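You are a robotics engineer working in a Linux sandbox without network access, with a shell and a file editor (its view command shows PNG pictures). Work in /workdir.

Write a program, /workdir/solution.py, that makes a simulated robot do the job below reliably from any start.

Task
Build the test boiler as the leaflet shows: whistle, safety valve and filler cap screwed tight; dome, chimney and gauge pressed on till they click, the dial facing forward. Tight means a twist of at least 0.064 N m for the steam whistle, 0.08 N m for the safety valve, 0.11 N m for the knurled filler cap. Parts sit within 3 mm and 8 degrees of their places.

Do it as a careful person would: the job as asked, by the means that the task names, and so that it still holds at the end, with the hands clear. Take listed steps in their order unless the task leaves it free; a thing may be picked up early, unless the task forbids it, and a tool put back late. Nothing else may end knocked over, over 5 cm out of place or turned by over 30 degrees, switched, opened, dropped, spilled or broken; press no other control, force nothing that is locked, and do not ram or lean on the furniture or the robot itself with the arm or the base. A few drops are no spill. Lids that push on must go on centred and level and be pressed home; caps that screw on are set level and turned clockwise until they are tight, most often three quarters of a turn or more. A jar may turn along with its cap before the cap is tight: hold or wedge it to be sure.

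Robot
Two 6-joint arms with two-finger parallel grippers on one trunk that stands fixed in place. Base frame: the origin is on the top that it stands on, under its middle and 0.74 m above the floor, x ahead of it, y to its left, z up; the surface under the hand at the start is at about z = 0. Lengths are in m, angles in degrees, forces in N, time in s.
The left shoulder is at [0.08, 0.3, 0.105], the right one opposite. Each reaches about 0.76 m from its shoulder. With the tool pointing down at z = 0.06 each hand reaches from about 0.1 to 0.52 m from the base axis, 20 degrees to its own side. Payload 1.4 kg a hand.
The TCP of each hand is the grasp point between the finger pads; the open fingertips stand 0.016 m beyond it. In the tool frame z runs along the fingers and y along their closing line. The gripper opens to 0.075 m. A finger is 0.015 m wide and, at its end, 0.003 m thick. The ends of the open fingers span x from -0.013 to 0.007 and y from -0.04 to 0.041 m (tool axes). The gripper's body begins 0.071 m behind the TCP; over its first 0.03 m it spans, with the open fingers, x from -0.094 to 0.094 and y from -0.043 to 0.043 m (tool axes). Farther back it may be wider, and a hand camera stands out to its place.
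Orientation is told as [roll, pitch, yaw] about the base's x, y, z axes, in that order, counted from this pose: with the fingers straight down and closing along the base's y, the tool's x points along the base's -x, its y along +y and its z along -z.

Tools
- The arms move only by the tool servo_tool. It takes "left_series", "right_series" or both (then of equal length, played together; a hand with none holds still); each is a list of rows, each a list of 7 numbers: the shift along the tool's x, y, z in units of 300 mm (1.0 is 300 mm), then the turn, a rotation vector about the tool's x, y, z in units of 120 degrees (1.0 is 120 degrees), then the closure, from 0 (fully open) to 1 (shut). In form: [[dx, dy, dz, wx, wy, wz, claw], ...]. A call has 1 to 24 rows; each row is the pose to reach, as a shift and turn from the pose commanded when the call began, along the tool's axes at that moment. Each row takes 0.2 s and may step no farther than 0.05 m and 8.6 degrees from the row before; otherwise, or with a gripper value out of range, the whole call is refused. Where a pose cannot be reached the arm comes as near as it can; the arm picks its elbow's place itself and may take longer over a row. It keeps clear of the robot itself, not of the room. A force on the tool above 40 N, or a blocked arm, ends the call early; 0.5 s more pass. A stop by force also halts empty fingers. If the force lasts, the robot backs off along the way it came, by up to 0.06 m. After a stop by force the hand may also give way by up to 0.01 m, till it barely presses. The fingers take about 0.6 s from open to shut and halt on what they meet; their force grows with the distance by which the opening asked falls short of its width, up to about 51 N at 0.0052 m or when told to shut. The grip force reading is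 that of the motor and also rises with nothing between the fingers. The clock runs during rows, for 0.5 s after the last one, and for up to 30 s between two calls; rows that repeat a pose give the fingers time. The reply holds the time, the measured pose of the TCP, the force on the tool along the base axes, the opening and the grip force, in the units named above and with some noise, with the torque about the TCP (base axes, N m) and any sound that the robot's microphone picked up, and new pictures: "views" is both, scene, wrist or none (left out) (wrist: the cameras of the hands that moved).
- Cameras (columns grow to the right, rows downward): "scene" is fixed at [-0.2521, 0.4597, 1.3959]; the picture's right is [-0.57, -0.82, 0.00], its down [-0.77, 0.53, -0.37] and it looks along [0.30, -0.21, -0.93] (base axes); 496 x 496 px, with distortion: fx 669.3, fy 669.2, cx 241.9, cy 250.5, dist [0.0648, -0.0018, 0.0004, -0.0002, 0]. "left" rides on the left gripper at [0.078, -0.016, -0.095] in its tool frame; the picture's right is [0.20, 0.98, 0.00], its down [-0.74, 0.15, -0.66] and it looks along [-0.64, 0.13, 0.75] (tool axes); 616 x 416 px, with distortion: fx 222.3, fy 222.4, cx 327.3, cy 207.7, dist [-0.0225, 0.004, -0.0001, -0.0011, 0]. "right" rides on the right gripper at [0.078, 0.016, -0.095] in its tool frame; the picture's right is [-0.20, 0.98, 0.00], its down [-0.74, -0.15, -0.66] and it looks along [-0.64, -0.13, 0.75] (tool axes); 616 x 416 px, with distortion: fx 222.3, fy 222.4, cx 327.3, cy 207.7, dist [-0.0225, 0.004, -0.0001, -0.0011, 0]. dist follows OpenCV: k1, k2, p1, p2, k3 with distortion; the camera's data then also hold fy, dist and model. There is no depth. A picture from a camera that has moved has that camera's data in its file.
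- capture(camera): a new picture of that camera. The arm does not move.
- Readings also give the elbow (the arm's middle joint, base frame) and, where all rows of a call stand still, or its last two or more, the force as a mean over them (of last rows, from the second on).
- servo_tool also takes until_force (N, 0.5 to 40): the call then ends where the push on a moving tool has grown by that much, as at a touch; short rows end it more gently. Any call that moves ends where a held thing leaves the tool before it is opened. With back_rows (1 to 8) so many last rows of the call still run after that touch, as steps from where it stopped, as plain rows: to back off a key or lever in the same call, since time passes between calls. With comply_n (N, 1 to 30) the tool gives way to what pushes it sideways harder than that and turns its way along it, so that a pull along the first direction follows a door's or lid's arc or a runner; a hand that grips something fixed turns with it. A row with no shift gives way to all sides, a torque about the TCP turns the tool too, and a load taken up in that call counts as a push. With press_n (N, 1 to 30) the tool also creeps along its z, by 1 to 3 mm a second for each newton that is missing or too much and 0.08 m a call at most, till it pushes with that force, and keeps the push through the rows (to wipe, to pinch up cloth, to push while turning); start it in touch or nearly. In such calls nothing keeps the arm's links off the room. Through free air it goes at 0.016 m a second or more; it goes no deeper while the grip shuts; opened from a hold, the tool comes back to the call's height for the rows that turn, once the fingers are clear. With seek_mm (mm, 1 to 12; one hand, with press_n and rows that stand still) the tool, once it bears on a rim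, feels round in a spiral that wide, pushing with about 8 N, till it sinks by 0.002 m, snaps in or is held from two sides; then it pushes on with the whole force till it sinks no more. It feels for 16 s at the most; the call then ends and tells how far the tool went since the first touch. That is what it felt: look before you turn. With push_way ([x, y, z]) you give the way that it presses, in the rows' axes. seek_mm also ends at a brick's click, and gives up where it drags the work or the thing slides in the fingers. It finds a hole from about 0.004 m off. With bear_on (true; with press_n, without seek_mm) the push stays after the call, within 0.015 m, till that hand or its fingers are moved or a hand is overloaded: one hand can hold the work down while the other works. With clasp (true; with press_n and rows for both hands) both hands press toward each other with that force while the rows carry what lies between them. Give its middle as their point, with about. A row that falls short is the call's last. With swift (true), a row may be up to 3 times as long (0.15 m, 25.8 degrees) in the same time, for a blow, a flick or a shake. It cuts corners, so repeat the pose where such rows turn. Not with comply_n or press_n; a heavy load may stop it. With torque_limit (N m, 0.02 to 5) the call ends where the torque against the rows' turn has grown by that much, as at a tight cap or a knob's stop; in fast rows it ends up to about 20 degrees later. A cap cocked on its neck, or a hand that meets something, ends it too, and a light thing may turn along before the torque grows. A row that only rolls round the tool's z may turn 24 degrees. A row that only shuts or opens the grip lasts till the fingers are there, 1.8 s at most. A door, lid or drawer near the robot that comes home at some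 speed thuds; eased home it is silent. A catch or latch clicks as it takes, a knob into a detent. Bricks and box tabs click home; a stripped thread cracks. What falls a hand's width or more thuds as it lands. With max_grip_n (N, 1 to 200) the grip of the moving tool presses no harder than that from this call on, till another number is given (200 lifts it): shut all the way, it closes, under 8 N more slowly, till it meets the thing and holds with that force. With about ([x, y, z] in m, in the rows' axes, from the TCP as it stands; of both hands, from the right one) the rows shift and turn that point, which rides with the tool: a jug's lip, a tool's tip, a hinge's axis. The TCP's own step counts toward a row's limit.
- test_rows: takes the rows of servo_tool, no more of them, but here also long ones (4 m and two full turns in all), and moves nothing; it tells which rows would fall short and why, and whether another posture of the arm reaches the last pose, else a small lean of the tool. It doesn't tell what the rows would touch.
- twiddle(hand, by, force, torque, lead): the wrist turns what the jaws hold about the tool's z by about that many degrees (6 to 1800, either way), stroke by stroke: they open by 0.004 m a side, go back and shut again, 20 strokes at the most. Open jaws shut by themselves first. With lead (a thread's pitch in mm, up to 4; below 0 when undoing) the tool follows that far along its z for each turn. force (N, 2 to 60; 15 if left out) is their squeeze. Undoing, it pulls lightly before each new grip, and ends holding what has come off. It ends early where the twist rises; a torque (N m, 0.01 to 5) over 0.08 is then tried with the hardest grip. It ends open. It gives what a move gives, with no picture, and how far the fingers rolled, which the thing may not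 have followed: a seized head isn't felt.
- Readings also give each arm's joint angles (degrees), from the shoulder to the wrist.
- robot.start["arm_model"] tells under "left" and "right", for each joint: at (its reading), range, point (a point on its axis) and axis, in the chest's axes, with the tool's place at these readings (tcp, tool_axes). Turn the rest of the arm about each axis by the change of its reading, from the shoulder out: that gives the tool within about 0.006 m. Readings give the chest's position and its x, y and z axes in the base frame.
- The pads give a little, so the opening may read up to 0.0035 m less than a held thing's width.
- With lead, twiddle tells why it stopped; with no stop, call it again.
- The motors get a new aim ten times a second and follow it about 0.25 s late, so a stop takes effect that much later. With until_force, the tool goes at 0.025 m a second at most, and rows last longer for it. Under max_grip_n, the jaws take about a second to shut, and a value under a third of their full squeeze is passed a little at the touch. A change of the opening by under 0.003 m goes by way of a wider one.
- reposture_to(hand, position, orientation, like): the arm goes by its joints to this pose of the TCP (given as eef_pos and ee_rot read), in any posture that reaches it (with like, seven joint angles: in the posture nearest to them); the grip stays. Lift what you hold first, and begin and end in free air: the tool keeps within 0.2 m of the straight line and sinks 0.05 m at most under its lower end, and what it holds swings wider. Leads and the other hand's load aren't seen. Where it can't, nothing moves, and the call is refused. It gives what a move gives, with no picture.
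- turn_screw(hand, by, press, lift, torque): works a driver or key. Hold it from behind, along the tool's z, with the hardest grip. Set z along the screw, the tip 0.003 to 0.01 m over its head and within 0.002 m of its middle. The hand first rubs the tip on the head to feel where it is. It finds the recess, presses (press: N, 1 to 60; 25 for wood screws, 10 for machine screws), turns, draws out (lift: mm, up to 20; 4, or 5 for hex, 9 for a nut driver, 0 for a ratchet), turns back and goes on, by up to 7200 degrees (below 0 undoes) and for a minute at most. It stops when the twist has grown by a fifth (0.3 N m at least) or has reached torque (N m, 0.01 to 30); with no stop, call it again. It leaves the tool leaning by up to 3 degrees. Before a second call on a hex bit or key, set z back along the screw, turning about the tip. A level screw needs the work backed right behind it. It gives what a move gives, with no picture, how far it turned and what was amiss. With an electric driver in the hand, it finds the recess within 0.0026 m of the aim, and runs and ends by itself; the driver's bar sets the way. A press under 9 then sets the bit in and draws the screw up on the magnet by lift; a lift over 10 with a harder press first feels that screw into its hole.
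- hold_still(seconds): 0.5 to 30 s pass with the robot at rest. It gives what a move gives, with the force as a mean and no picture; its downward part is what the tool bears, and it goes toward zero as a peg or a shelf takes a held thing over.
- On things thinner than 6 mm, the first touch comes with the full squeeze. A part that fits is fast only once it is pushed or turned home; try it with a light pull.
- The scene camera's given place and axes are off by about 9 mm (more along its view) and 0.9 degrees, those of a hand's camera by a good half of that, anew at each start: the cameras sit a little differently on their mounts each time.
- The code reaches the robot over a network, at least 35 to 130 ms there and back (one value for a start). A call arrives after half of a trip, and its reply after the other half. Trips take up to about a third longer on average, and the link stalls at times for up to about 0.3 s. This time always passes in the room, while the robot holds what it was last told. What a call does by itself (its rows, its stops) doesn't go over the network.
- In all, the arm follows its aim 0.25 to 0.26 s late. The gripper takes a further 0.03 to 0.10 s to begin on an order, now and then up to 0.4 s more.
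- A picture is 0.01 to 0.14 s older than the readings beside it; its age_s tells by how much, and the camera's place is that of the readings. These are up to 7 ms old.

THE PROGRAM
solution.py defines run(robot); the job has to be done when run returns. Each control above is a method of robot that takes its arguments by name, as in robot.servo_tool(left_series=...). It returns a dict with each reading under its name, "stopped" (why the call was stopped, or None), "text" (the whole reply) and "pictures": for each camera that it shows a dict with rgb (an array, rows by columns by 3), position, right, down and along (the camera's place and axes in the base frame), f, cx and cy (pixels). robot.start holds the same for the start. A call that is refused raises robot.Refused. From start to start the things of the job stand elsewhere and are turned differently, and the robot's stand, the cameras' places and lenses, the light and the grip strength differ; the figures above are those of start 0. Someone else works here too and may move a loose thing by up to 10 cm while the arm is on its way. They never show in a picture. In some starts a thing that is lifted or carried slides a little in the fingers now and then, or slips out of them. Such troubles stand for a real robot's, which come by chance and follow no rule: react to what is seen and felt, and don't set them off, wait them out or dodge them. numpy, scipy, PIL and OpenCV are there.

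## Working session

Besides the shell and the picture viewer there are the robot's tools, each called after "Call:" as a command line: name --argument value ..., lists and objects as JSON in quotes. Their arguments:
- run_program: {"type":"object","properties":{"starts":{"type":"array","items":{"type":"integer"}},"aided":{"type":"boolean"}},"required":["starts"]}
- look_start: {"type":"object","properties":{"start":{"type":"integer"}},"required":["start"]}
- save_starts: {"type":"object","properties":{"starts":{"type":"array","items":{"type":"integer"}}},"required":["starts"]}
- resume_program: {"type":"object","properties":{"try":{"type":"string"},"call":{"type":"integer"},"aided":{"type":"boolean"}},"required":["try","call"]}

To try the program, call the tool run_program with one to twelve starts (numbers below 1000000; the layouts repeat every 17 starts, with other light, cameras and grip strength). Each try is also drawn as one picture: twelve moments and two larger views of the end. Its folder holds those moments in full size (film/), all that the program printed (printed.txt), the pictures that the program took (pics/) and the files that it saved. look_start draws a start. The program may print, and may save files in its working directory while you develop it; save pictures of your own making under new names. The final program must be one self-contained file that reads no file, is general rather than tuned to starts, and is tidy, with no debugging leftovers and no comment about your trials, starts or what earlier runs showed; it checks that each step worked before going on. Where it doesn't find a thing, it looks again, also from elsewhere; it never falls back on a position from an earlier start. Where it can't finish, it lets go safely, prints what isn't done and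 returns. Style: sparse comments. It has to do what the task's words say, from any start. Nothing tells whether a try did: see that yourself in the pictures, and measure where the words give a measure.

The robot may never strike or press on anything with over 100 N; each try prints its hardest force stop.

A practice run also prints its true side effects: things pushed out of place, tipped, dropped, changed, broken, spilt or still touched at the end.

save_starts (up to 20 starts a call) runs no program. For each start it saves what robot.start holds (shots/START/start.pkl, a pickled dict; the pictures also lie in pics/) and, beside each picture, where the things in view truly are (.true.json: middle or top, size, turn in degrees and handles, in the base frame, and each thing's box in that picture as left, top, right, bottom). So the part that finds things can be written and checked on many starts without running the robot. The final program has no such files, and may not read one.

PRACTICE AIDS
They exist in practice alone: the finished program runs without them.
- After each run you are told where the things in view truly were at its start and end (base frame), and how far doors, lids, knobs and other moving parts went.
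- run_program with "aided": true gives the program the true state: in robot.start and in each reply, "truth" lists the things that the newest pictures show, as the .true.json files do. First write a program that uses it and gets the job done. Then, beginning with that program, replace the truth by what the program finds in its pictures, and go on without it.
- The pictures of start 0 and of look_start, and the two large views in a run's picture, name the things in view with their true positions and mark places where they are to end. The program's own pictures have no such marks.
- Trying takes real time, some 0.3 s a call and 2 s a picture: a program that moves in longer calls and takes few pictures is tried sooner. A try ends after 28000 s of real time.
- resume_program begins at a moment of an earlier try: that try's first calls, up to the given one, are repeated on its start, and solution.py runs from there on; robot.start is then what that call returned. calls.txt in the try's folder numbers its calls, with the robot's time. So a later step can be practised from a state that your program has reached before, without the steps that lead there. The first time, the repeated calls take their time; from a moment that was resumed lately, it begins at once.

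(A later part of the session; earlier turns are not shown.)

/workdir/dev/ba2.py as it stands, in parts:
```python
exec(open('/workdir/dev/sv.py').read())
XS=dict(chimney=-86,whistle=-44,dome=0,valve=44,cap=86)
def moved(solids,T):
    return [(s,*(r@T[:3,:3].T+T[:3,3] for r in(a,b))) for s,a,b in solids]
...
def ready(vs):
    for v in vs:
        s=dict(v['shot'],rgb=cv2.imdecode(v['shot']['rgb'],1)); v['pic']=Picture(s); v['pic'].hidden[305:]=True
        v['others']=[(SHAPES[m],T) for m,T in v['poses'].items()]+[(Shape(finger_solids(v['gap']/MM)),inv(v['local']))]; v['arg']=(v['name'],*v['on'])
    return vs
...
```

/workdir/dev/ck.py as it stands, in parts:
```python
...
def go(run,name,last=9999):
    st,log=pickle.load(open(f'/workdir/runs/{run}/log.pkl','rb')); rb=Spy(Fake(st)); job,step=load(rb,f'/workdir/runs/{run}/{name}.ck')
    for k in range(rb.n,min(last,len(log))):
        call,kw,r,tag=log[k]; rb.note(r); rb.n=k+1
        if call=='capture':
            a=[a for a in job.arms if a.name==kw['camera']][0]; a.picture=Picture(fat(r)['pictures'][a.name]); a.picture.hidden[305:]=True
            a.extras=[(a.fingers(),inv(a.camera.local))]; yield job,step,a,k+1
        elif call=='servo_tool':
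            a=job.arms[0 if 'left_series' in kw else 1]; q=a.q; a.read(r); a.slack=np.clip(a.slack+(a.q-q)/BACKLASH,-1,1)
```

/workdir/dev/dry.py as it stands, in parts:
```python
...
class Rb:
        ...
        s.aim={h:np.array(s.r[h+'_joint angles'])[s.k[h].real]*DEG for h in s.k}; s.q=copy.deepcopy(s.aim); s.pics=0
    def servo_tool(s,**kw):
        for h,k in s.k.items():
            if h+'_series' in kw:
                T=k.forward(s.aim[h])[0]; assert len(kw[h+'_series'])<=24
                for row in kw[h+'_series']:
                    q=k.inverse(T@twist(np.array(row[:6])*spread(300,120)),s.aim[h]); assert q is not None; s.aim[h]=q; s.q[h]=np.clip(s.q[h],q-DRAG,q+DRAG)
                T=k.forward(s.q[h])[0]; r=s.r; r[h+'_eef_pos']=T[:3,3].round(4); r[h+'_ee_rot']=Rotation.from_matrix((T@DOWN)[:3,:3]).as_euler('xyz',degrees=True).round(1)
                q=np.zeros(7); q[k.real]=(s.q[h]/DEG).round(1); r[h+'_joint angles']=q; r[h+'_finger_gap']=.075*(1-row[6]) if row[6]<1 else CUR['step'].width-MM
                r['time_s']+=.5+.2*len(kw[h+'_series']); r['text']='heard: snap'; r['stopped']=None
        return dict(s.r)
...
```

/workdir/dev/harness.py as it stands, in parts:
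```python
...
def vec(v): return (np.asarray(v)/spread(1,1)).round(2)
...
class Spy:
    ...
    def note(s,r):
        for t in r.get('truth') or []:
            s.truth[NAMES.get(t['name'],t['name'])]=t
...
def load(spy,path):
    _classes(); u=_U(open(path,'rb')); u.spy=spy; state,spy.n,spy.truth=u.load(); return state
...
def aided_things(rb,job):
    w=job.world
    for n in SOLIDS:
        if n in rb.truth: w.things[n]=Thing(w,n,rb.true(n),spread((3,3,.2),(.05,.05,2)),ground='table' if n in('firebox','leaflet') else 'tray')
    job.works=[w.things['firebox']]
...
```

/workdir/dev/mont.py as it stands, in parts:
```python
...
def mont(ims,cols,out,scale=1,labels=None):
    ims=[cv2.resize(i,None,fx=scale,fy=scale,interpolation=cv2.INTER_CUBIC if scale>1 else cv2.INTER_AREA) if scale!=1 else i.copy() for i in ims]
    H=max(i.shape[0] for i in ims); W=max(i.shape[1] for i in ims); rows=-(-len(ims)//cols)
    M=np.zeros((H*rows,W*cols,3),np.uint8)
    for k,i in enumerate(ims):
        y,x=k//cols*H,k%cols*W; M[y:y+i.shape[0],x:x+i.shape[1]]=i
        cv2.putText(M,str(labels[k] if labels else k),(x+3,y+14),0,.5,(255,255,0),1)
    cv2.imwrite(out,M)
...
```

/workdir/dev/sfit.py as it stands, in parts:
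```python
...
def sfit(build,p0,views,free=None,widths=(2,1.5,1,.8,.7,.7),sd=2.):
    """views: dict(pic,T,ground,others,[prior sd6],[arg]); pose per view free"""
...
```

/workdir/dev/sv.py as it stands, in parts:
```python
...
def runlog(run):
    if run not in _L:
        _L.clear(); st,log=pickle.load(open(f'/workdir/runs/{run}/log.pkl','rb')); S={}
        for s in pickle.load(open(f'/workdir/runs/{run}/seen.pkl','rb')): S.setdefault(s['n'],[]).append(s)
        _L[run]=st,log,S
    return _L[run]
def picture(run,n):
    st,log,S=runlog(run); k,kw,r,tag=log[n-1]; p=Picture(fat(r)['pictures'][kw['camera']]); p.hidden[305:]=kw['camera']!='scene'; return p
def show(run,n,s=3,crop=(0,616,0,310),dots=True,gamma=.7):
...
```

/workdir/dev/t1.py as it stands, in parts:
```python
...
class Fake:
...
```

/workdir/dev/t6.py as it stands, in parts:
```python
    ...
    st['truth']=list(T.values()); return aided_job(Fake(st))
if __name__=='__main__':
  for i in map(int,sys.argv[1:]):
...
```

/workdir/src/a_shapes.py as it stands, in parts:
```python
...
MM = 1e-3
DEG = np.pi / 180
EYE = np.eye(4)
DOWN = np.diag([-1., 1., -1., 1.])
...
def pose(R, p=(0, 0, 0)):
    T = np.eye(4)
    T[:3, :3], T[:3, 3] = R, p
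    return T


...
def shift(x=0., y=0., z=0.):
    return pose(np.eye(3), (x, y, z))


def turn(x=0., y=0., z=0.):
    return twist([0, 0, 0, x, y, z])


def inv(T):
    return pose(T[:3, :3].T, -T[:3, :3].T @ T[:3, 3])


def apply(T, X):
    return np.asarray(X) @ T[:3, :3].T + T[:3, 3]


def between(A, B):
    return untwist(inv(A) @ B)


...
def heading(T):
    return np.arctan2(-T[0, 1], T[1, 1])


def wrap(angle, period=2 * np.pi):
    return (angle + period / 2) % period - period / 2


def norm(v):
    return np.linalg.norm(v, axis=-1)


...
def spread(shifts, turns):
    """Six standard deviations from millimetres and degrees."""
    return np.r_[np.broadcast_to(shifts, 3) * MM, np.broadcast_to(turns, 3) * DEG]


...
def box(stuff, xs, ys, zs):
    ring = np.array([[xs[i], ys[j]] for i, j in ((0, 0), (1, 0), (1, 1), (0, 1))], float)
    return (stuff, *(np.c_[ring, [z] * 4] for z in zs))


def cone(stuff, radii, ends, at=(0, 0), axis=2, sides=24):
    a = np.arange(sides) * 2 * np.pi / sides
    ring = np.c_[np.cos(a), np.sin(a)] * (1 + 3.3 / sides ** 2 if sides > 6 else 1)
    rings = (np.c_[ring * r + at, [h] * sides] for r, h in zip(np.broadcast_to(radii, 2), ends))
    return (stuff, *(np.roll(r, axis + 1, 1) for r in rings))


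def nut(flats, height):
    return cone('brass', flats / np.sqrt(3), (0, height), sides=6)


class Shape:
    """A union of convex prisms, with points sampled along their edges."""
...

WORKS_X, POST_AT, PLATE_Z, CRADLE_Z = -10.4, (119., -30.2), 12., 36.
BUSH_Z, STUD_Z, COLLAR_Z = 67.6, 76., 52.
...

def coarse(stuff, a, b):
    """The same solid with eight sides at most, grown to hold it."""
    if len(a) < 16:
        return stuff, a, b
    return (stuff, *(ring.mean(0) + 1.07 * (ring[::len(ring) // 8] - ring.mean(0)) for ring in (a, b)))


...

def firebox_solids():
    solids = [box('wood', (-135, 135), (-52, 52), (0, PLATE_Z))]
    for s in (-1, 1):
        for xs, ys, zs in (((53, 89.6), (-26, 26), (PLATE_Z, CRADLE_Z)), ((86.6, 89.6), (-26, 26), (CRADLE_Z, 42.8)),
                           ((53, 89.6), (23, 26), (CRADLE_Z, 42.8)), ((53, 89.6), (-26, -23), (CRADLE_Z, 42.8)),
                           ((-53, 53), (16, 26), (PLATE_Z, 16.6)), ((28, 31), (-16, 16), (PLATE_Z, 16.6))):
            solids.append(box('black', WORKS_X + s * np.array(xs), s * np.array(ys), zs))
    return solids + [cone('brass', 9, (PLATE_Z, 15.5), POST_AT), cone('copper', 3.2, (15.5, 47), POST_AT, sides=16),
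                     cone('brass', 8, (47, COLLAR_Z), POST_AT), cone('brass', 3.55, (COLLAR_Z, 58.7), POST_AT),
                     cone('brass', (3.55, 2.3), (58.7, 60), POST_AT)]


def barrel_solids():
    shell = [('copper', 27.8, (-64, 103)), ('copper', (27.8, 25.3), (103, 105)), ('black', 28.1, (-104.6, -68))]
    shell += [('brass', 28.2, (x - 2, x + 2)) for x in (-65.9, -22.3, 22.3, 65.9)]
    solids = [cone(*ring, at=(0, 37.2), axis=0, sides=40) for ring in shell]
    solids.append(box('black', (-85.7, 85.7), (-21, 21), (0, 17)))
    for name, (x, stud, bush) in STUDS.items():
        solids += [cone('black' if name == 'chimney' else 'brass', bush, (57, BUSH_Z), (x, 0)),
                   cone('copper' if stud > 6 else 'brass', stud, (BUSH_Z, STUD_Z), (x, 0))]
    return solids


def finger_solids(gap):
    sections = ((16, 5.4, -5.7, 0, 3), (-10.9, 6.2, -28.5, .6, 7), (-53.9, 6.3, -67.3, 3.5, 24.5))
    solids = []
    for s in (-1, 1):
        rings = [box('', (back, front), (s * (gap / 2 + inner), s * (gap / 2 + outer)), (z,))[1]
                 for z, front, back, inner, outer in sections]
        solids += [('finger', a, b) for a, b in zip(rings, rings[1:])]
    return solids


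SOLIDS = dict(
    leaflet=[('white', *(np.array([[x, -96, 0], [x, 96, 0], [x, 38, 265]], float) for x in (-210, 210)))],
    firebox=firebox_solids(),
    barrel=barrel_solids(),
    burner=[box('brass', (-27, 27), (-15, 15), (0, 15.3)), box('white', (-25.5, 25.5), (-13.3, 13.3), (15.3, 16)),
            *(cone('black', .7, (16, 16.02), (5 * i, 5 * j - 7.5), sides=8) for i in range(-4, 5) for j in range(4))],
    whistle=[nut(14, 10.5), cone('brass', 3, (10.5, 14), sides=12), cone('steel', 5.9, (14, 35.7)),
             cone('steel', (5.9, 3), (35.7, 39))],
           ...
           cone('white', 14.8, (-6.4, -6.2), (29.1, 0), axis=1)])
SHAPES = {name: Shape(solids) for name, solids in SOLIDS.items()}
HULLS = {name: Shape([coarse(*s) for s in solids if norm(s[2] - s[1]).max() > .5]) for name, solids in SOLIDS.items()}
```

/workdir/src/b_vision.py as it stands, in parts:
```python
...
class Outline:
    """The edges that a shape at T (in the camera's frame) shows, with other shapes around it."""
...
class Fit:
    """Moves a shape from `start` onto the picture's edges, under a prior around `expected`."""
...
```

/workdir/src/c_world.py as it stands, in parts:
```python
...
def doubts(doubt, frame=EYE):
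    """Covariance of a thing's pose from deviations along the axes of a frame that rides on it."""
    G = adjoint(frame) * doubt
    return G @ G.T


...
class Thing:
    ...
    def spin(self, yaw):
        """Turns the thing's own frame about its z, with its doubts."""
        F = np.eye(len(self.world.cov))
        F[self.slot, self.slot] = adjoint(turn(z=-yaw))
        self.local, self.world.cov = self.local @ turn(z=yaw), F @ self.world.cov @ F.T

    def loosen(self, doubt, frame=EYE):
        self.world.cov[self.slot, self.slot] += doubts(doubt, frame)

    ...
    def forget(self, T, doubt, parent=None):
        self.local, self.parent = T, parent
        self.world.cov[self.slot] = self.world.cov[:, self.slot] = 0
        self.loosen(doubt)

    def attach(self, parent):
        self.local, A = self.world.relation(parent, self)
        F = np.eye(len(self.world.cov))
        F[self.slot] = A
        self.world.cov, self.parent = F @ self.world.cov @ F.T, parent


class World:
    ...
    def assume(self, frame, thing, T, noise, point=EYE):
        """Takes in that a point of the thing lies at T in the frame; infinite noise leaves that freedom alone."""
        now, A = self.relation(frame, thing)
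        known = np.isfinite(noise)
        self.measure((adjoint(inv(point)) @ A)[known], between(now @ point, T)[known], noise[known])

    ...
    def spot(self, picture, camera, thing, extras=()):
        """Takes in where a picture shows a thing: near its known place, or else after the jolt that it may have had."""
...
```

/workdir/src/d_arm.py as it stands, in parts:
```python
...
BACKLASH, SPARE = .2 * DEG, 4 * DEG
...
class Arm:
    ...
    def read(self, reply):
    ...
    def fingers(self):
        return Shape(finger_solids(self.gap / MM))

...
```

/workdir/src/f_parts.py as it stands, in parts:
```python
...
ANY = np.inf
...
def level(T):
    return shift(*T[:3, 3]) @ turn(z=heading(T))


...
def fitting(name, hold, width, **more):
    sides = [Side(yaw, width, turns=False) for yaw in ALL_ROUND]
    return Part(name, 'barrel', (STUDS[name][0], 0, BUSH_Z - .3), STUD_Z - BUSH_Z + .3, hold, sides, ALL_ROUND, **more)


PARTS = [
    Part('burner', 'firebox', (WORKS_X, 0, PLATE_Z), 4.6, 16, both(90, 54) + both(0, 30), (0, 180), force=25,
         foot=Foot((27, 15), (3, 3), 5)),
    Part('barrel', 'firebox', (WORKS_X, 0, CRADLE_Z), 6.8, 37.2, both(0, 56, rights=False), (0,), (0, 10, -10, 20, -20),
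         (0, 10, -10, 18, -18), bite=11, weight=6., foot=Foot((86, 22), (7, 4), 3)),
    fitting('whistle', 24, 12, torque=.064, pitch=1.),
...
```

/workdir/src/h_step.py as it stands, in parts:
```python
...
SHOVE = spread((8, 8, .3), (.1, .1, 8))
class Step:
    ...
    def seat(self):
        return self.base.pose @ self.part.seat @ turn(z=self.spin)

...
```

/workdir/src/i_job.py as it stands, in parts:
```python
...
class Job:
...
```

View /workdir/v/a.png

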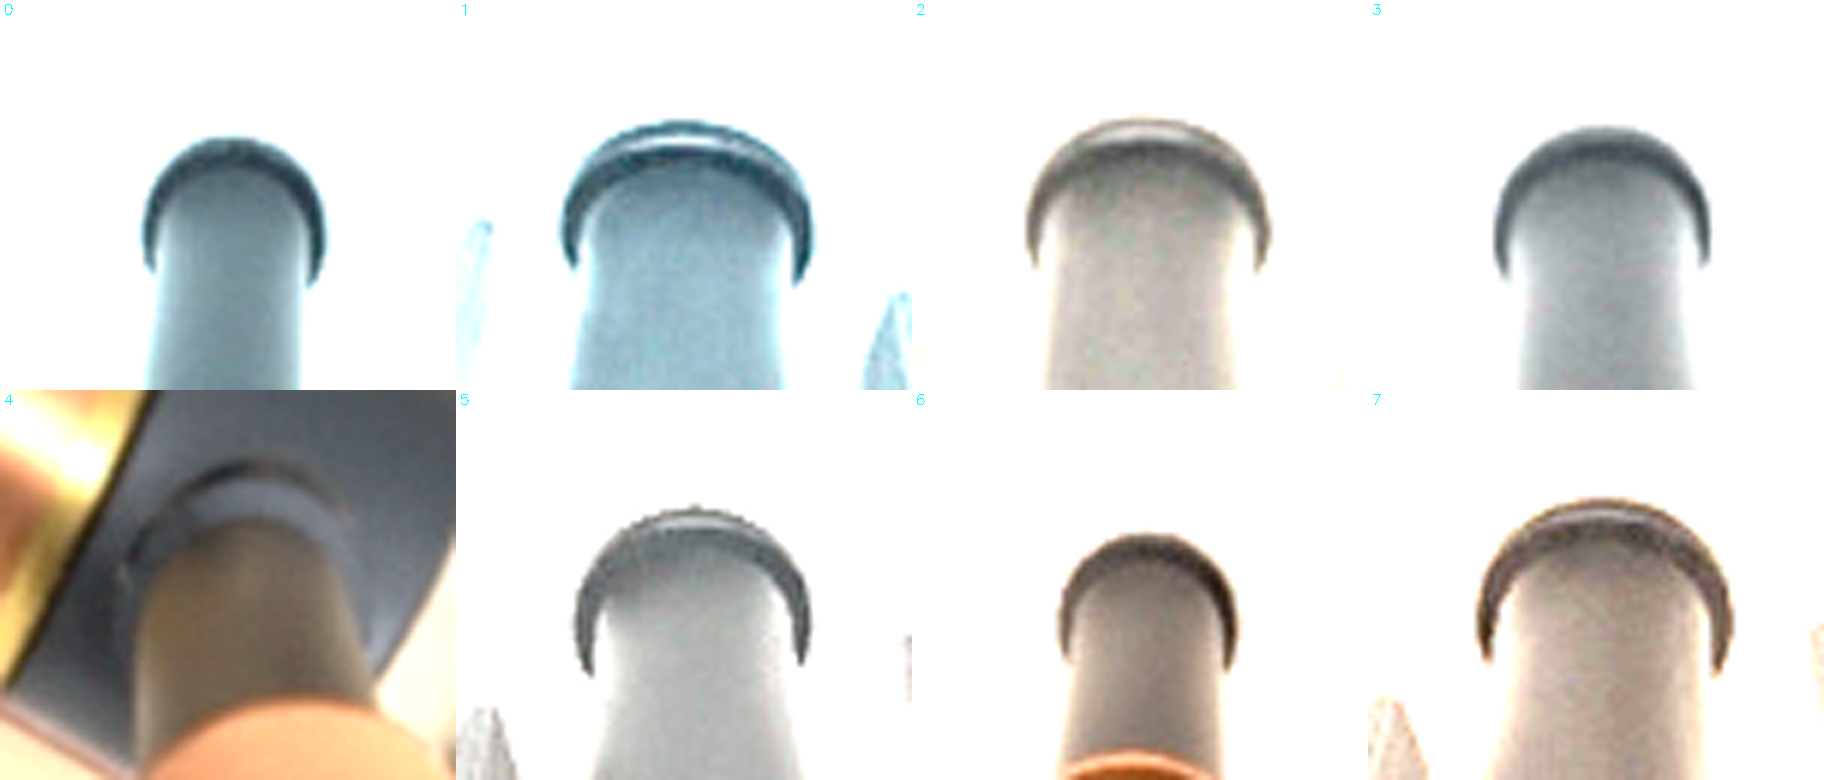

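```bash
cd /workdir; export OMP_NUM_THREADS=1; cp -r src /tmp/src_old; python3 - <<'E'
s=open('src/a_shapes.py').read()
a=s.index("WORKS_X, POST_AT"); b=s.index("def coarse")
s=s[:a]+'''WORKS_X, POST_AT, PLATE_Z, CRADLE_Z = -10., (119., -30.15), 12., 36.
AXIS_Z, BUSH_Z, COLLAR_Z = 36., 67., 52.
# Place along the barrel, radius and length of the stud, and radius of its bush.
STUDS = dict(chimney=(-86, 8., 9, 13.9), whistle=(-44, 2.8, 8, 8.85), dome=(0, 10.5, 9, 14.55), valve=(44, 3.75, 8, 8.85),
             cap=(86, 4.75, 8, 8.85))


'''+s[b:]
a=s.index("def firebox_solids"); b=s.index("def finger_solids")
s=s[:a]+'''def firebox_solids():
    solids = [box('wood', (-135, 135), (-51.7, 51.7), (0, PLATE_Z))]
    for s in (-1, 1):
        for xs, ys, zs in (((52.6, 89.4), (-26, 26), (PLATE_Z, CRADLE_Z)), ((86.5, 89.4), (-26, 26), (CRADLE_Z, 42.5)),
                           ((52.6, 89.4), (23, 26), (CRADLE_Z, 42.5)), ((52.6, 89.4), (-26, -23), (CRADLE_Z, 42.5)),
                           ((-52.6, 52.6), (16, 26), (PLATE_Z, 16.3)), ((27.7, 30.8), (-16, 16), (PLATE_Z, 16.3))):
            solids.append(box('black', WORKS_X + s * np.array(xs), s * np.array(ys), zs))
    return solids + [cone('brass', 8.8, (PLATE_Z, 15.6), POST_AT), cone('copper', 3, (15.6, 48), POST_AT, sides=16),
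                     cone('brass', 7.8, (48, 51.8), POST_AT), cone('brass', 3.45, (51.8, 58.3), POST_AT),
                     cone('brass', (3.45, 2.4), (58.3, 60), POST_AT)]


def barrel_solids():
    shell = [('copper', 27.75, (-62.1, 101.8)), ('copper', (27.75, 24.9), (101.8, 104.8)), ('black', 27.45, (-103.6, -66.1))]
    shell += [('brass', 28.05, (x - 2, x + 2)) for x in (-64.1, -22, 22, 66)]
    solids = [cone(*ring, at=(0, AXIS_Z), axis=0, sides=40) for ring in shell]
    solids.append(box('black', (-85.2, 85.2), (-21.3, 21.3), (0, 17)))
    for name, (x, radius, length, bush) in STUDS.items():
        stud, bevel = ('copper', 1.5) if radius > 6 else ('brass', .7)
        top = BUSH_Z + length
        solids += [cone('black' if name == 'chimney' else 'brass', bush, (57, BUSH_Z), (x, 0)),
                   cone(stud, radius, (BUSH_Z, top - 2.6), (x, 0)), cone(stud, (radius, radius - bevel), (top - 2.6, top), (x, 0))]
    return solids


'''+s[b:]
a=s.index("    whistle=[nut"); b=s.index("SHAPES =")
s=s[:a]+'''    whistle=[nut(13.8, 10), cone('brass', 2.9, (10, 14.4), sides=12), cone('steel', 6, (14.4, 35.3)),
             cone('steel', (6, 2.95), (35.3, 38.6))],
    valve=[nut(15.7, 9.5), cone('brass', 6.9, (9.5, 15.4)), cone('black', 4.5, (15.4, 27), sides=12),
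           cone('red', 6.9, (27, 31.3))],
    cap=[nut(18.4, 9.3), cone('brass', 10.65, (9.3, 18.5))],
    dome=[cone('brass', 14.75, (0, 15.7)), cone('brass', (14.75, 14.3), (15.7, 18.9)), cone('brass', (14.3, 6.95), (18.9, 27.8))],
    chimney=[cone('black', 13.95, (0, .5)), cone('black', (13.95, 10.75), (.5, 2.7)), cone('black', 10.75, (2.7, 63.4)),
             cone('copper', (11, 14), (63.4, 71.8)), cone('black', 8, (71.8, 71.82))],
    gauge=[nut(15.7, 10.3), cone('brass', 2.7, (10.3, 15), sides=12), cone('brass', 15.6, (-5.8, 5.7), (29.1, 0), axis=1),
           cone('white', 15, (-6, -5.8), (29.1, 0), axis=1)])
'''+s[b:]
open('src/a_shapes.py','w').write(s)
s=open('src/f_parts.py').read()
s=s.replace("(STUDS[name][0], 0, BUSH_Z - .3), STUD_Z - BUSH_Z + .3, hold","(STUDS[name][0], 0, BUSH_Z), STUDS[name][2], hold").replace("6.8, 37.2, both","6.8, AXIS_Z, both")
open('src/f_parts.py','w').write(s)
E
cat > dev/rp.py <<'E'
# replays the filter over a whole run with the present source; reports the held part's error over its seat
exec(open('/workdir/dev/sv.py').read())
import os
def replay(run,sound=False,hook=None):
    st,log,S=runlog(run); rb=Spy(Fake(st)); job=Job(rb); w=job.world; steps={}; out=[]; P_={p.name:p for p in PARTS}
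    for n in P_:
        f=f'/workdir/runs/{run}/{n}_held.ck'
        if os.path.exists(f): steps[n]=load(Spy(Fake(st)),f)[1]
    for k,(call,kw,r,tag) in enumerate(log):
        rb.note(r); rb.n=n=k+1
        if call=='servo_tool':
            a=job.arms[0 if 'left_series' in kw else 1]; q=a.q; a.read(r); a.slack=np.clip(a.slack+(a.q-q)/BACKLASH,-1,1)
        if call!='capture' or n not in S: continue
        if not job.things: aided_things(rb,job)
        a=job.arms[kw['camera']=='right']; a.slack=S[n][0]['slack']; a.picture=picture(run,n); a.extras=[(a.fingers(),inv(a.camera.local))]
        for name,par in S[n][0]['parents'].items():
            t=job.things.get(name)
            if name not in steps: continue
            o=steps[name]; part=P_[name]
            if par in('left','right') and not isinstance(t.parent,Arm):
                if part.torque: t.spin(wrap(heading(inv(t.pose)@a.camera.pose@S[n][0]['poses'][name])))
                t.attach(a); t.jolt=None; t.loosen(np.where(o.side.play<ANY,spread(3,2.5),spread(.3,.5)),o.contact); w.assume(a,t,inv(o.grasp)@o.contact,o.side.play,o.contact); t.fresh=True
            elif par in('barrel','firebox') and t.parent is not job.things[par]:
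                t.jolt=None; t.steady=False; t.ground='wood'; t.forget(part.seat@turn(z=o.spin),spread((.4,.4,.15),(.1,.1,.2)),job.things[par])
            elif par is None and isinstance(t.parent,Arm): t.attach(None); t.loosen(spread(5,5))
        for v in S[n]:
            t=job.things[v['name']]
            if v['name'] in('whistle','valve','cap') and not v['held'] and not t.parent:
                t.spin(wrap(heading(inv(t.pose)@a.camera.pose@v['T'])))
            if not v['held'] and not t.parent and v['name']!='firebox' and not hasattr(t,'once'): t.jolt=doubts(SHOVE); t.once=1
            fit=a.spot(t)
            if getattr(t,'fresh',0): t.fresh=False; t.steady=True
            if v['held'] and len(S[n])>1 and v['name'] in rb.truth:
                part=P_[t.name]; b=rb.truth['firebox']; B=shift(*b['centre'][:2],0)@turn(z=b['yaw']*DEG); seat=B@(PARTS[1].seat if part.base=='barrel' else EYE)@part.seat
                mid=t.shape.bounds.mean(0); mid[2]=rb.truth[t.name]['size'][2]/2; est=apply(seat@inv(job.things[part.base].pose@part.seat)@t.pose,mid)
                e=(est-rb.truth[t.name]['centre'])/MM; R=level(a.pose@DOWN)[:3,:3]
                out.append((t.name,n,e@R,(est-seat[:3,3])[2]/MM-mid[2]/MM,fit.score))
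                if hook: hook(job,a,t,n,fit)
    return out
if __name__=='__main__' and sys.argv[1:] and sys.argv[1][0]=='0':
    for run in sys.argv[1:]:
        out=replay(run); line=run[-2:]
        for name in('burner','barrel','whistle','valve','cap','dome','chimney','gauge'):
            E=np.array([o[2] for o in out if o[0]==name][:8])
            if len(E): line+=' %s%s'%(name[:3],np.median(E,0).round(1))
        print(line,flush=True)
E
time (python3 dev/rp.py 030_start54 030_start57 030_start60 029_start34 > /tmp/a.out 2>&1 & python3 dev/rp.py 029_start44 030_start56 030_start58 030_start61; wait; cat /tmp/a.out)
```

```text
44 bur[ 1.2 -0.4  3. ] bar[-2.   0.3  2.5] whi[ 1.2  0.8 -1.4] val[ 1.8 -1.  -1.8] cap[ 1.2 -0.5 -0.6]
56 bur[ 0.9  0.5 -0.9] bar[-1.4  0.7  3.1] whi[0.2 0.6 0.5] val[-0.5 -0.3  0.9] cap[-0.2 -0.3  0.8] dom[-0.2  0.6  0.3] chi[ 1.   0.6 -0.5]
58 bur[ 1.   0.1 -1.4] bar[-1.3  1.   2.4] whi[0.5 1.3 0.5] val[ 0.2  0.1 -0. ] cap[-0.3 -0.   0.4] dom[ 0.6  0.8 -0.2] chi[ 0.4  2.  -1.8] gau[-1.6 -0.7  0.5]
61 bur[ 1.3  0.  -1.2] bar[-1.6  0.8  3. ] whi[ 0.5  1.3 -0.1] val[ 0.   0.2 -0.1] cap[0.1 0.1 0.1] chi[ 1.8 -1.7 -1.6] gau[-0.6  1.4 -1. ]
54 bur[ 1.   0.3 -0.9] bar[-1.4  0.3  0.2] whi[-2.2 -0.1  1.6] val[-0.4 -0.3  1.4] cap[ 0.1 -0.1  1.2] dom[-0.8  0.3  0.3] chi[-1.   0.9  0.6] gau[ 0.2  0.4 -0.3]
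57 bur[ 0.1 -0.1  0.2] bar[-4.3 -2.4  3. ] whi[-0.4  1.3  1.1] val[-0.1 -0.5  0.9] cap[ 1.7 -0.8 -0.7] dom[-0.2 -0.2 -0.1] chi[-0.9  0.7  0.7] gau[ 0.   0.9 -0.3]
60 bur[ 1.9 -0.2 -2. ] bar[-5.2 -0.4  1. ] whi[-0.3  0.5  0.9] val[ 1.4 -0.2  0.1] cap[ 2.2  0.1 -1.4] dom[-0.2 -0.3 -0.1] chi[-0.8  1.4  0.7] gau[-1.2  0.6 -0.1]
34 bur[0.5 0.6 0.8] bar[-1.2 -0.9  1.8] whi[-0.3  0.4  1.1] val[ 0.5 -0.2  0.8] cap[ 0.2 -0.4  0.6]
real	4m43.528s
user	8m30.338s
sys	0m34.968s
```

```bash
cd /workdir; export OMP_NUM_THREADS=1
cat > /tmp/a.py <<'E'
exec(open('/workdir/dev/sv.py').read())
E=[]
for run in sys.argv[1:]:
    st,log,S=runlog(run); last=None
    for n in S:
        v={x['name']:x for x in S[n]}
        if 'firebox' in v and 'barrel' in v and not v['barrel']['held'] and (last is None or norm(between(last,v['barrel']['T'])[:3])>.02):
            last=v['barrel']['T']; pic=picture(run,n); F={}
            for m in('firebox','barrel'):
                o=[(SHAPES[k],T) for k,T in v[m]['poses'].items() if k!=m]+[(Shape(finger_solids(v[m]['gap']/MM)),inv(v[m]['local']))]
                F[m]=Fit(lambda T:Outline(pic,SHAPES[m],T,o,v[m]['ground']),v[m]['T'],v[m]['T'],doubts(spread(3,.6)),(3,2,1.4,1,.8,.8))
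            e=vec(between(F['firebox'].T@PARTS[1].seat,F['barrel'].T)); E.append(np.r_[e,F['barrel'].score,F['firebox'].score])
E=np.array(E); print(len(E),np.median(E,0),E.std(0))
E
python3 /tmp/a.py 030_start54 030_start57 030_start60 & python3 /tmp/a.py 030_start56 030_start58 030_start61; wait
```

```text
50 [ 0.36 -0.69  2.1  -0.24 -0.14 -0.13  0.37  0.65] [1.3  1.73 2.49 0.48 0.31 0.55 0.13 0.16]
60 [-0.24 -1.39  1.99 -0.36 -0.11 -0.27  0.34  0.55] [1.49 0.97 1.18 0.43 0.3  0.21 0.07 0.1 ]
```

```bash
cd /workdir; export OMP_NUM_THREADS=1; cat > /tmp/a.py <<'E'
exec(open('/workdir/dev/ba2.py').read())
vs,vs2,vs3=pickle.load(open('/tmp/views.pkl','rb'))
vs=[v for v in vs if v['name']=='barrel' and not v['held'] and norm(between(v['poses']['firebox']@PARTS[1].seat,v['T'])[:3])<.01][int(sys.argv[1])::2]
for v in vs:
    v['poses']=dict(v['poses']); v['poses'].pop('firebox'); v['ground']='table'
ready(vs)
def b(p,kind,*on):
    s=SOLIDS['barrel']+[x for n,yaw in on for x in moved(SOLIDS[n],shift(XS[n],0,67)@turn(z=yaw*DEG))]
    S=np.diag([p.sx/100+1,p.s/100+1,p.s/100+1,1])
    return moved(s,shift(0,0,67)@S@shift(0,0,-67))+moved(SOLIDS['firebox'],shift(10-p.dx,-p.dy,-36-p.dz))
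p=sfit(b,dict(dx=0,dy=0,dz=0,s=0,sx=0),vs,widths=(3,2,1.4,1,.8,.7),sd=2)
E
python3 /tmp/a.py 0 | head -1 & python3 /tmp/a.py 1 | head -1; wait
```

```text
dx=-0.17, dy=-0.58, dz=0.69, s=1.42, sx=1.19
dx=-0.22, dy=-0.36, dz=0.44, s=1.57, sx=1.25
```

```bash
cd /workdir; export OMP_NUM_THREADS=1; cat > /tmp/a.py <<'E'
exec(open('/workdir/dev/sv.py').read())
for run in sys.argv[1:]:
    st,log,S=runlog(run); rb=Spy(Fake(st)); first=None; k0=0
    for n in S:
        for k in range(k0,n): rb.note(log[k][2])
        k0=n; v={x['name']:x for x in S[n]}
        if 'barrel' in v and v['barrel']['held']:
            pic=picture(run,n); F={}
            for m in v:
                o=[(SHAPES[k],T) for k,T in v[m]['poses'].items() if k!=m]+[(Shape(finger_solids(v[m]['gap']/MM)),inv(v[m]['local']))]
                F[m]=Fit(lambda T:Outline(pic,SHAPES[m],T,o,v[m]['ground']),v[m]['T'],v[m]['T'],doubts(spread(4,2)),(3,2,1.4,1,.8,.8))
            first=first if first is not None else F['barrel'].T; s='%s %d inhand %s sc %.2f'%(run[-2:],n,vec(between(first,F['barrel'].T)),F['barrel'].score)
            if 'firebox' in F:
                b=rb.truth['firebox']; B=shift(*b['centre'][:2],0)@turn(z=b['yaw']*DEG); T=B@inv(F['firebox'].T)
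                s+=' err %s ray %s fb %.2f'%((apply(T@F['barrel'].T,[0,0,.038])-rb.truth['barrel']['centre'])/MM,(apply(T@F['barrel'].T,[0,0,.038])-T[:3,3])/MM,F['firebox'].score)
            print(s)
E
python3 /tmp/a.py 030_start54 030_start57 030_start60 > /tmp/a.out & python3 /tmp/a.py 030_start56 030_start58 ; wait; cat /tmp/a.out
```

```text
56 74 inhand [0. 0. 0. 0. 0. 0.] sc 0.39
56 79 inhand [-0.   -0.14  0.04 -0.16 -0.   -0.09] sc 0.44 err [-3.56 -0.13  2.37] ray [ -5.19  82.17 -90.8 ] fb 0.34
56 81 inhand [ 0.11 -0.03  0.1  -0.02 -0.08 -0.06] sc 0.43 err [-0.01 -1.15  3.  ] ray [ -4.3   83.46 -89.56] fb 0.45
56 87 inhand [-0.06 -0.05  0.01 -0.05  0.07 -0.02] sc 0.38 err [-0.57 -0.27  3.46] ray [ 11.48  77.92 -93.96] fb 0.75
58 74 inhand [0. 0. 0. 0. 0. 0.] sc 0.35
58 79 inhand [ 0.09  0.29  0.16  0.34 -0.05  0.02] sc 0.37 err [-0.79 -0.42  2.47] ray [  5.35  81.6  -90.22] fb 0.77
58 81 inhand [ 0.12  0.18  0.13  0.24 -0.08 -0.02] sc 0.36 err [-0.84 -0.81  2.32] ray [  4.95  81.92 -89.96] fb 0.72
58 87 inhand [ 0.22  0.07  0.2   0.15 -0.16 -0.01] sc 0.35 err [-0.92 -0.01  1.88] ray [ 20.92  77.66 -91.3 ] fb 0.76
54 79 inhand [0. 0. 0. 0. 0. 0.] sc 0.30
54 85 inhand [ 0.48  1.24  0.22  0.94 -0.43  0.27] sc 0.42 err [-0.15 -2.26 -1.27] ray [ -30.73   63.98 -104.26] fb 0.71
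54 87 inhand [ 0.44  1.38  0.23  1.1  -0.38  0.26] sc 0.40 err [-0.81 -1.67 -1.77] ray [-35.28  68.74 -99.67] fb 0.73
54 89 inhand [ 0.44  1.29  0.23  1.03 -0.38  0.26] sc 0.42 err [-0.43 -2.17 -1.85] ray [-35.01  68.59 -99.89] fb 0.59
54 95 inhand [ 0.44  1.31  0.24  1.04 -0.37  0.24] sc 0.41 err [ 0.27 -0.75 -0.87] ray [-48.09  62.5  -98.42] fb 0.49
57 75 inhand [0. 0. 0. 0. 0. 0.] sc 0.27
57 81 inhand [0.01 0.09 0.03 0.14 0.   0.08] sc 0.28 err [ 4.39 -2.71  2.91] ray [ -38.47   56.93 -100.99] fb 0.40
57 83 inhand [ 0.11  0.3  -0.    0.35 -0.1   0.12] sc 0.27 err [-1.12 -4.45 -3.32] ray [ -32.6    59.69 -101.44] fb 0.45
57 89 inhand [ 0.14  0.2  -0.16  0.21 -0.12  0.02] sc 0.28 err [ 1.56 -0.82  0.36] ray [-46.29  60.62 -95.53] fb 0.46
60 75 inhand [0. 0. 0. 0. 0. 0.] sc 0.26
60 81 inhand [ 1.39  1.66  0.71  1.07 -0.71  0.61] sc 0.35 err [ 0.76 -7.7   1.46] ray [-30.79  81.63 -94.31] fb 0.59
60 83 inhand [ 1.38  1.58  0.68  0.94 -0.72  0.59] sc 0.35 err [ 1.33 -8.47  1.67] ray [-29.38  86.5  -90.37] fb 0.59
60 85 inhand [ 1.32  1.58  0.65  1.   -0.7   0.58] sc 0.35 err [ 3.49 -8.21  1.34] ray [-36.42  88.19 -86.15] fb 0.53
60 91 inhand [ 1.18  1.66  0.64  1.05 -0.63  0.53] sc 0.32 err [ 1.41 -6.55  3.42] ray [-46.98  80.98 -88.17] fb 0.45
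```

```bash
cd /workdir; export OMP_NUM_THREADS=1; sed -i "s/('copper', 27.75, (-62.1, 101.8)), ('copper', (27.75, 24.9), (101.8, 104.8)), ('black', 27.45, (-103.6, -66.1))/('copper', 27.85, (-62.1, 102)), ('copper', (27.85, 25), (102, 105)), ('black', 27.6, (-104, -66.1))/; s/('brass', 28.05, (x - 2/('brass', 28.2, (x - 2/" src/a_shapes.py
cat > /tmp/a.py <<'E'
exec(open('/workdir/dev/sv.py').read())
ims=[]
for run in('030_start54','030_start58'):
    st,log,S=runlog(run); ns=[k+1 for k,l in enumerate(log) if l[0]=='capture'][:6]; print(ns,log[ns[-1]-2][2]['time_s'])
    ims+=[show(run,n,1,(0,616,0,330),dots=False,gamma=1) for n in ns]
mont(ims,3,'v/a.png')
E
python3 /tmp/a.py
```

```text
[4, 7, 10, 17, 20, 23] 31.2
[4, 7, 10, 17, 20, 23] 32.1
```

View /workdir/v/a.png

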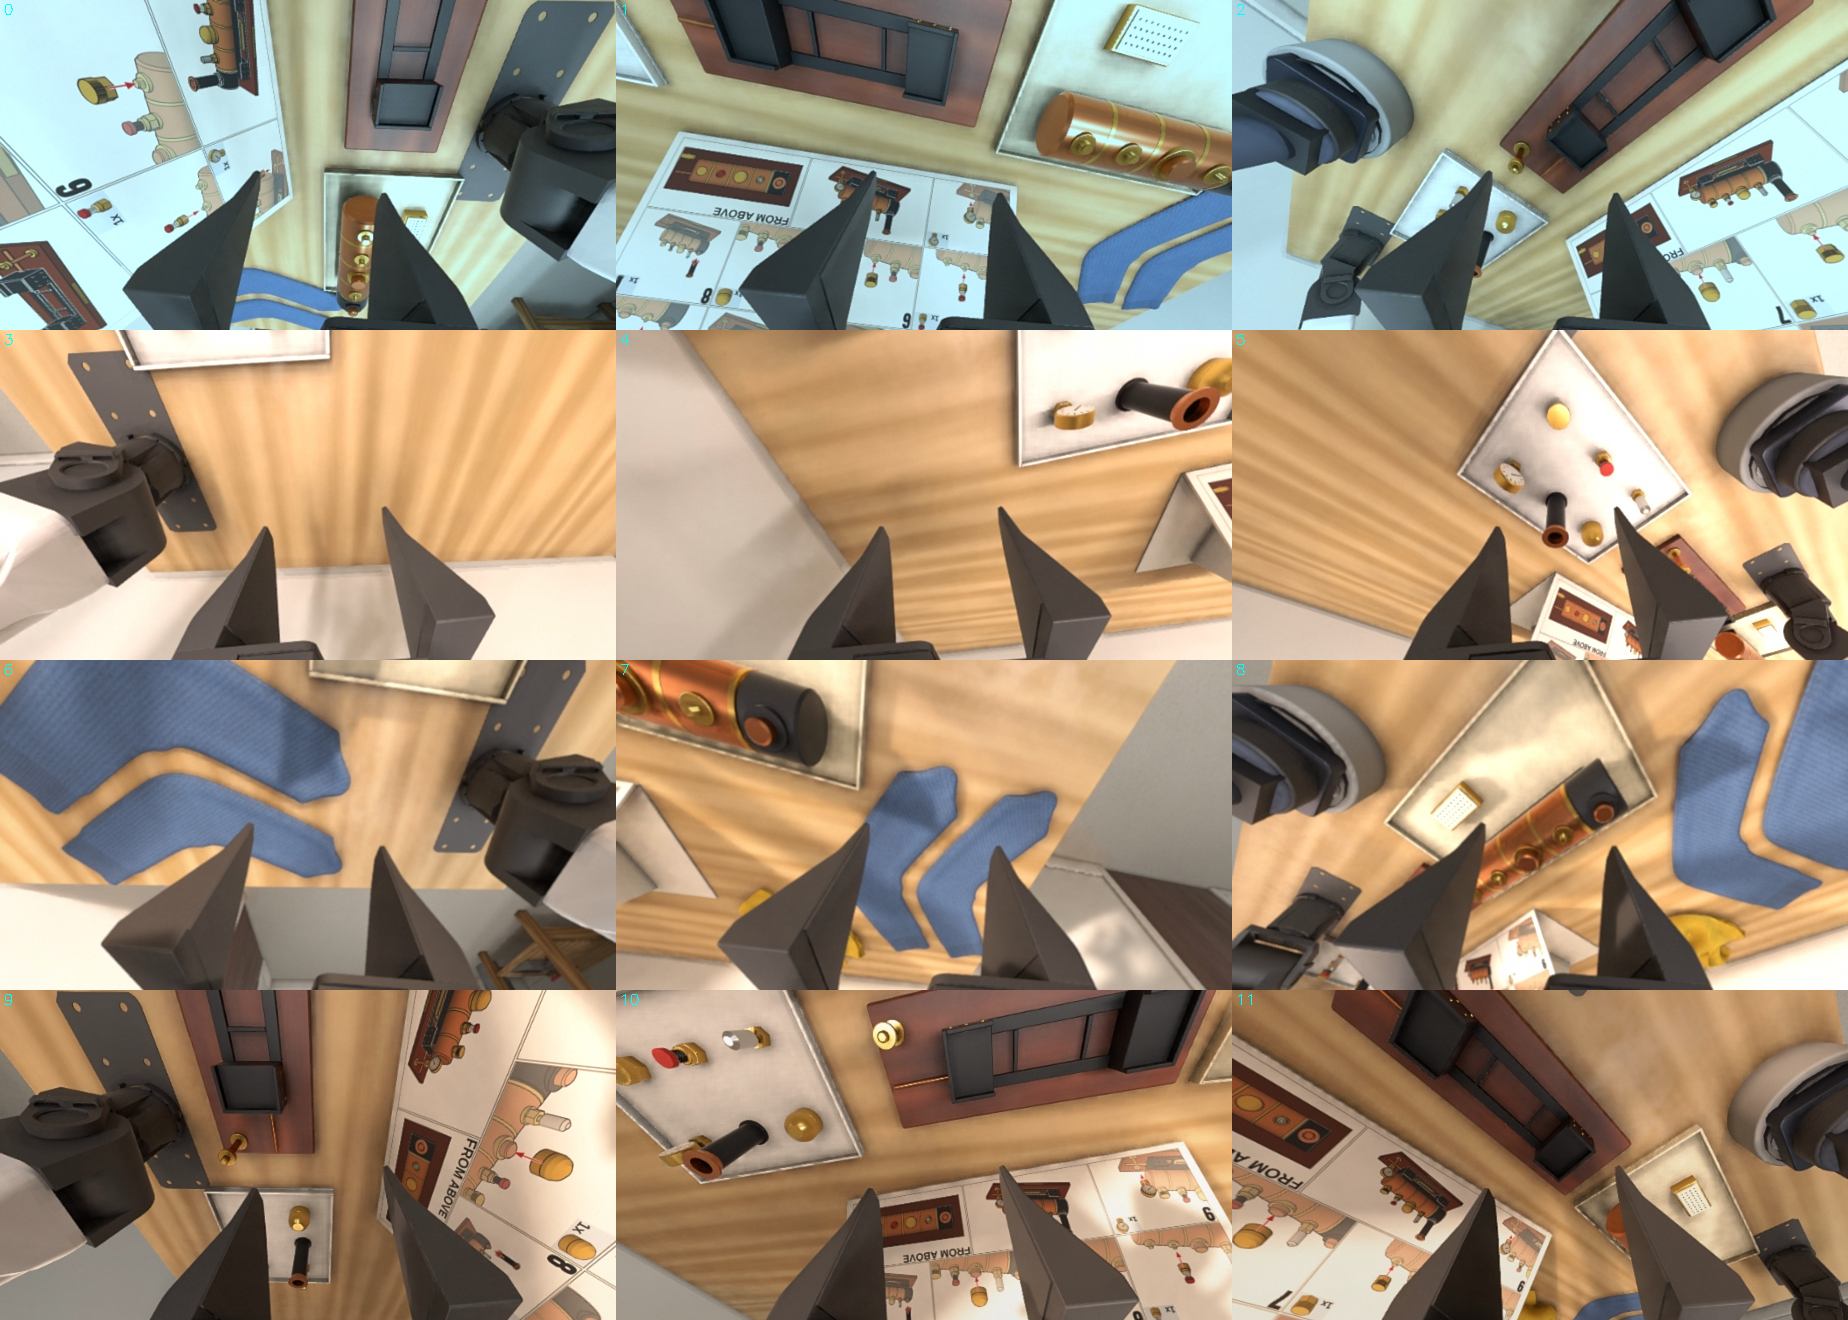

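```bash
cd /workdir; export OMP_NUM_THREADS=1; ls shots | tr '\n' ' '; cat > /tmp/a.py <<'E'
import sys; sys.path.insert(0,'/workdir/dev'); from mont import *
ims=[cv2.imread(f'/workdir/shots/{i}/pics/000_scene.png') for i in(1,3,5,7,9,10,12,16,20,22,27,28)]
mont(ims,4,'v/a.png',labels=(1,3,5,7,9,10,12,16,20,22,27,28),scale=.95)
E
python3 /tmp/a.py
```

```text
0 1 10 11 12 13 14 15 16 17 18 19 2 20 21 22 23 24 25 26 27 28 29 3 30 31 33 4 5 6 7 8 9 
```

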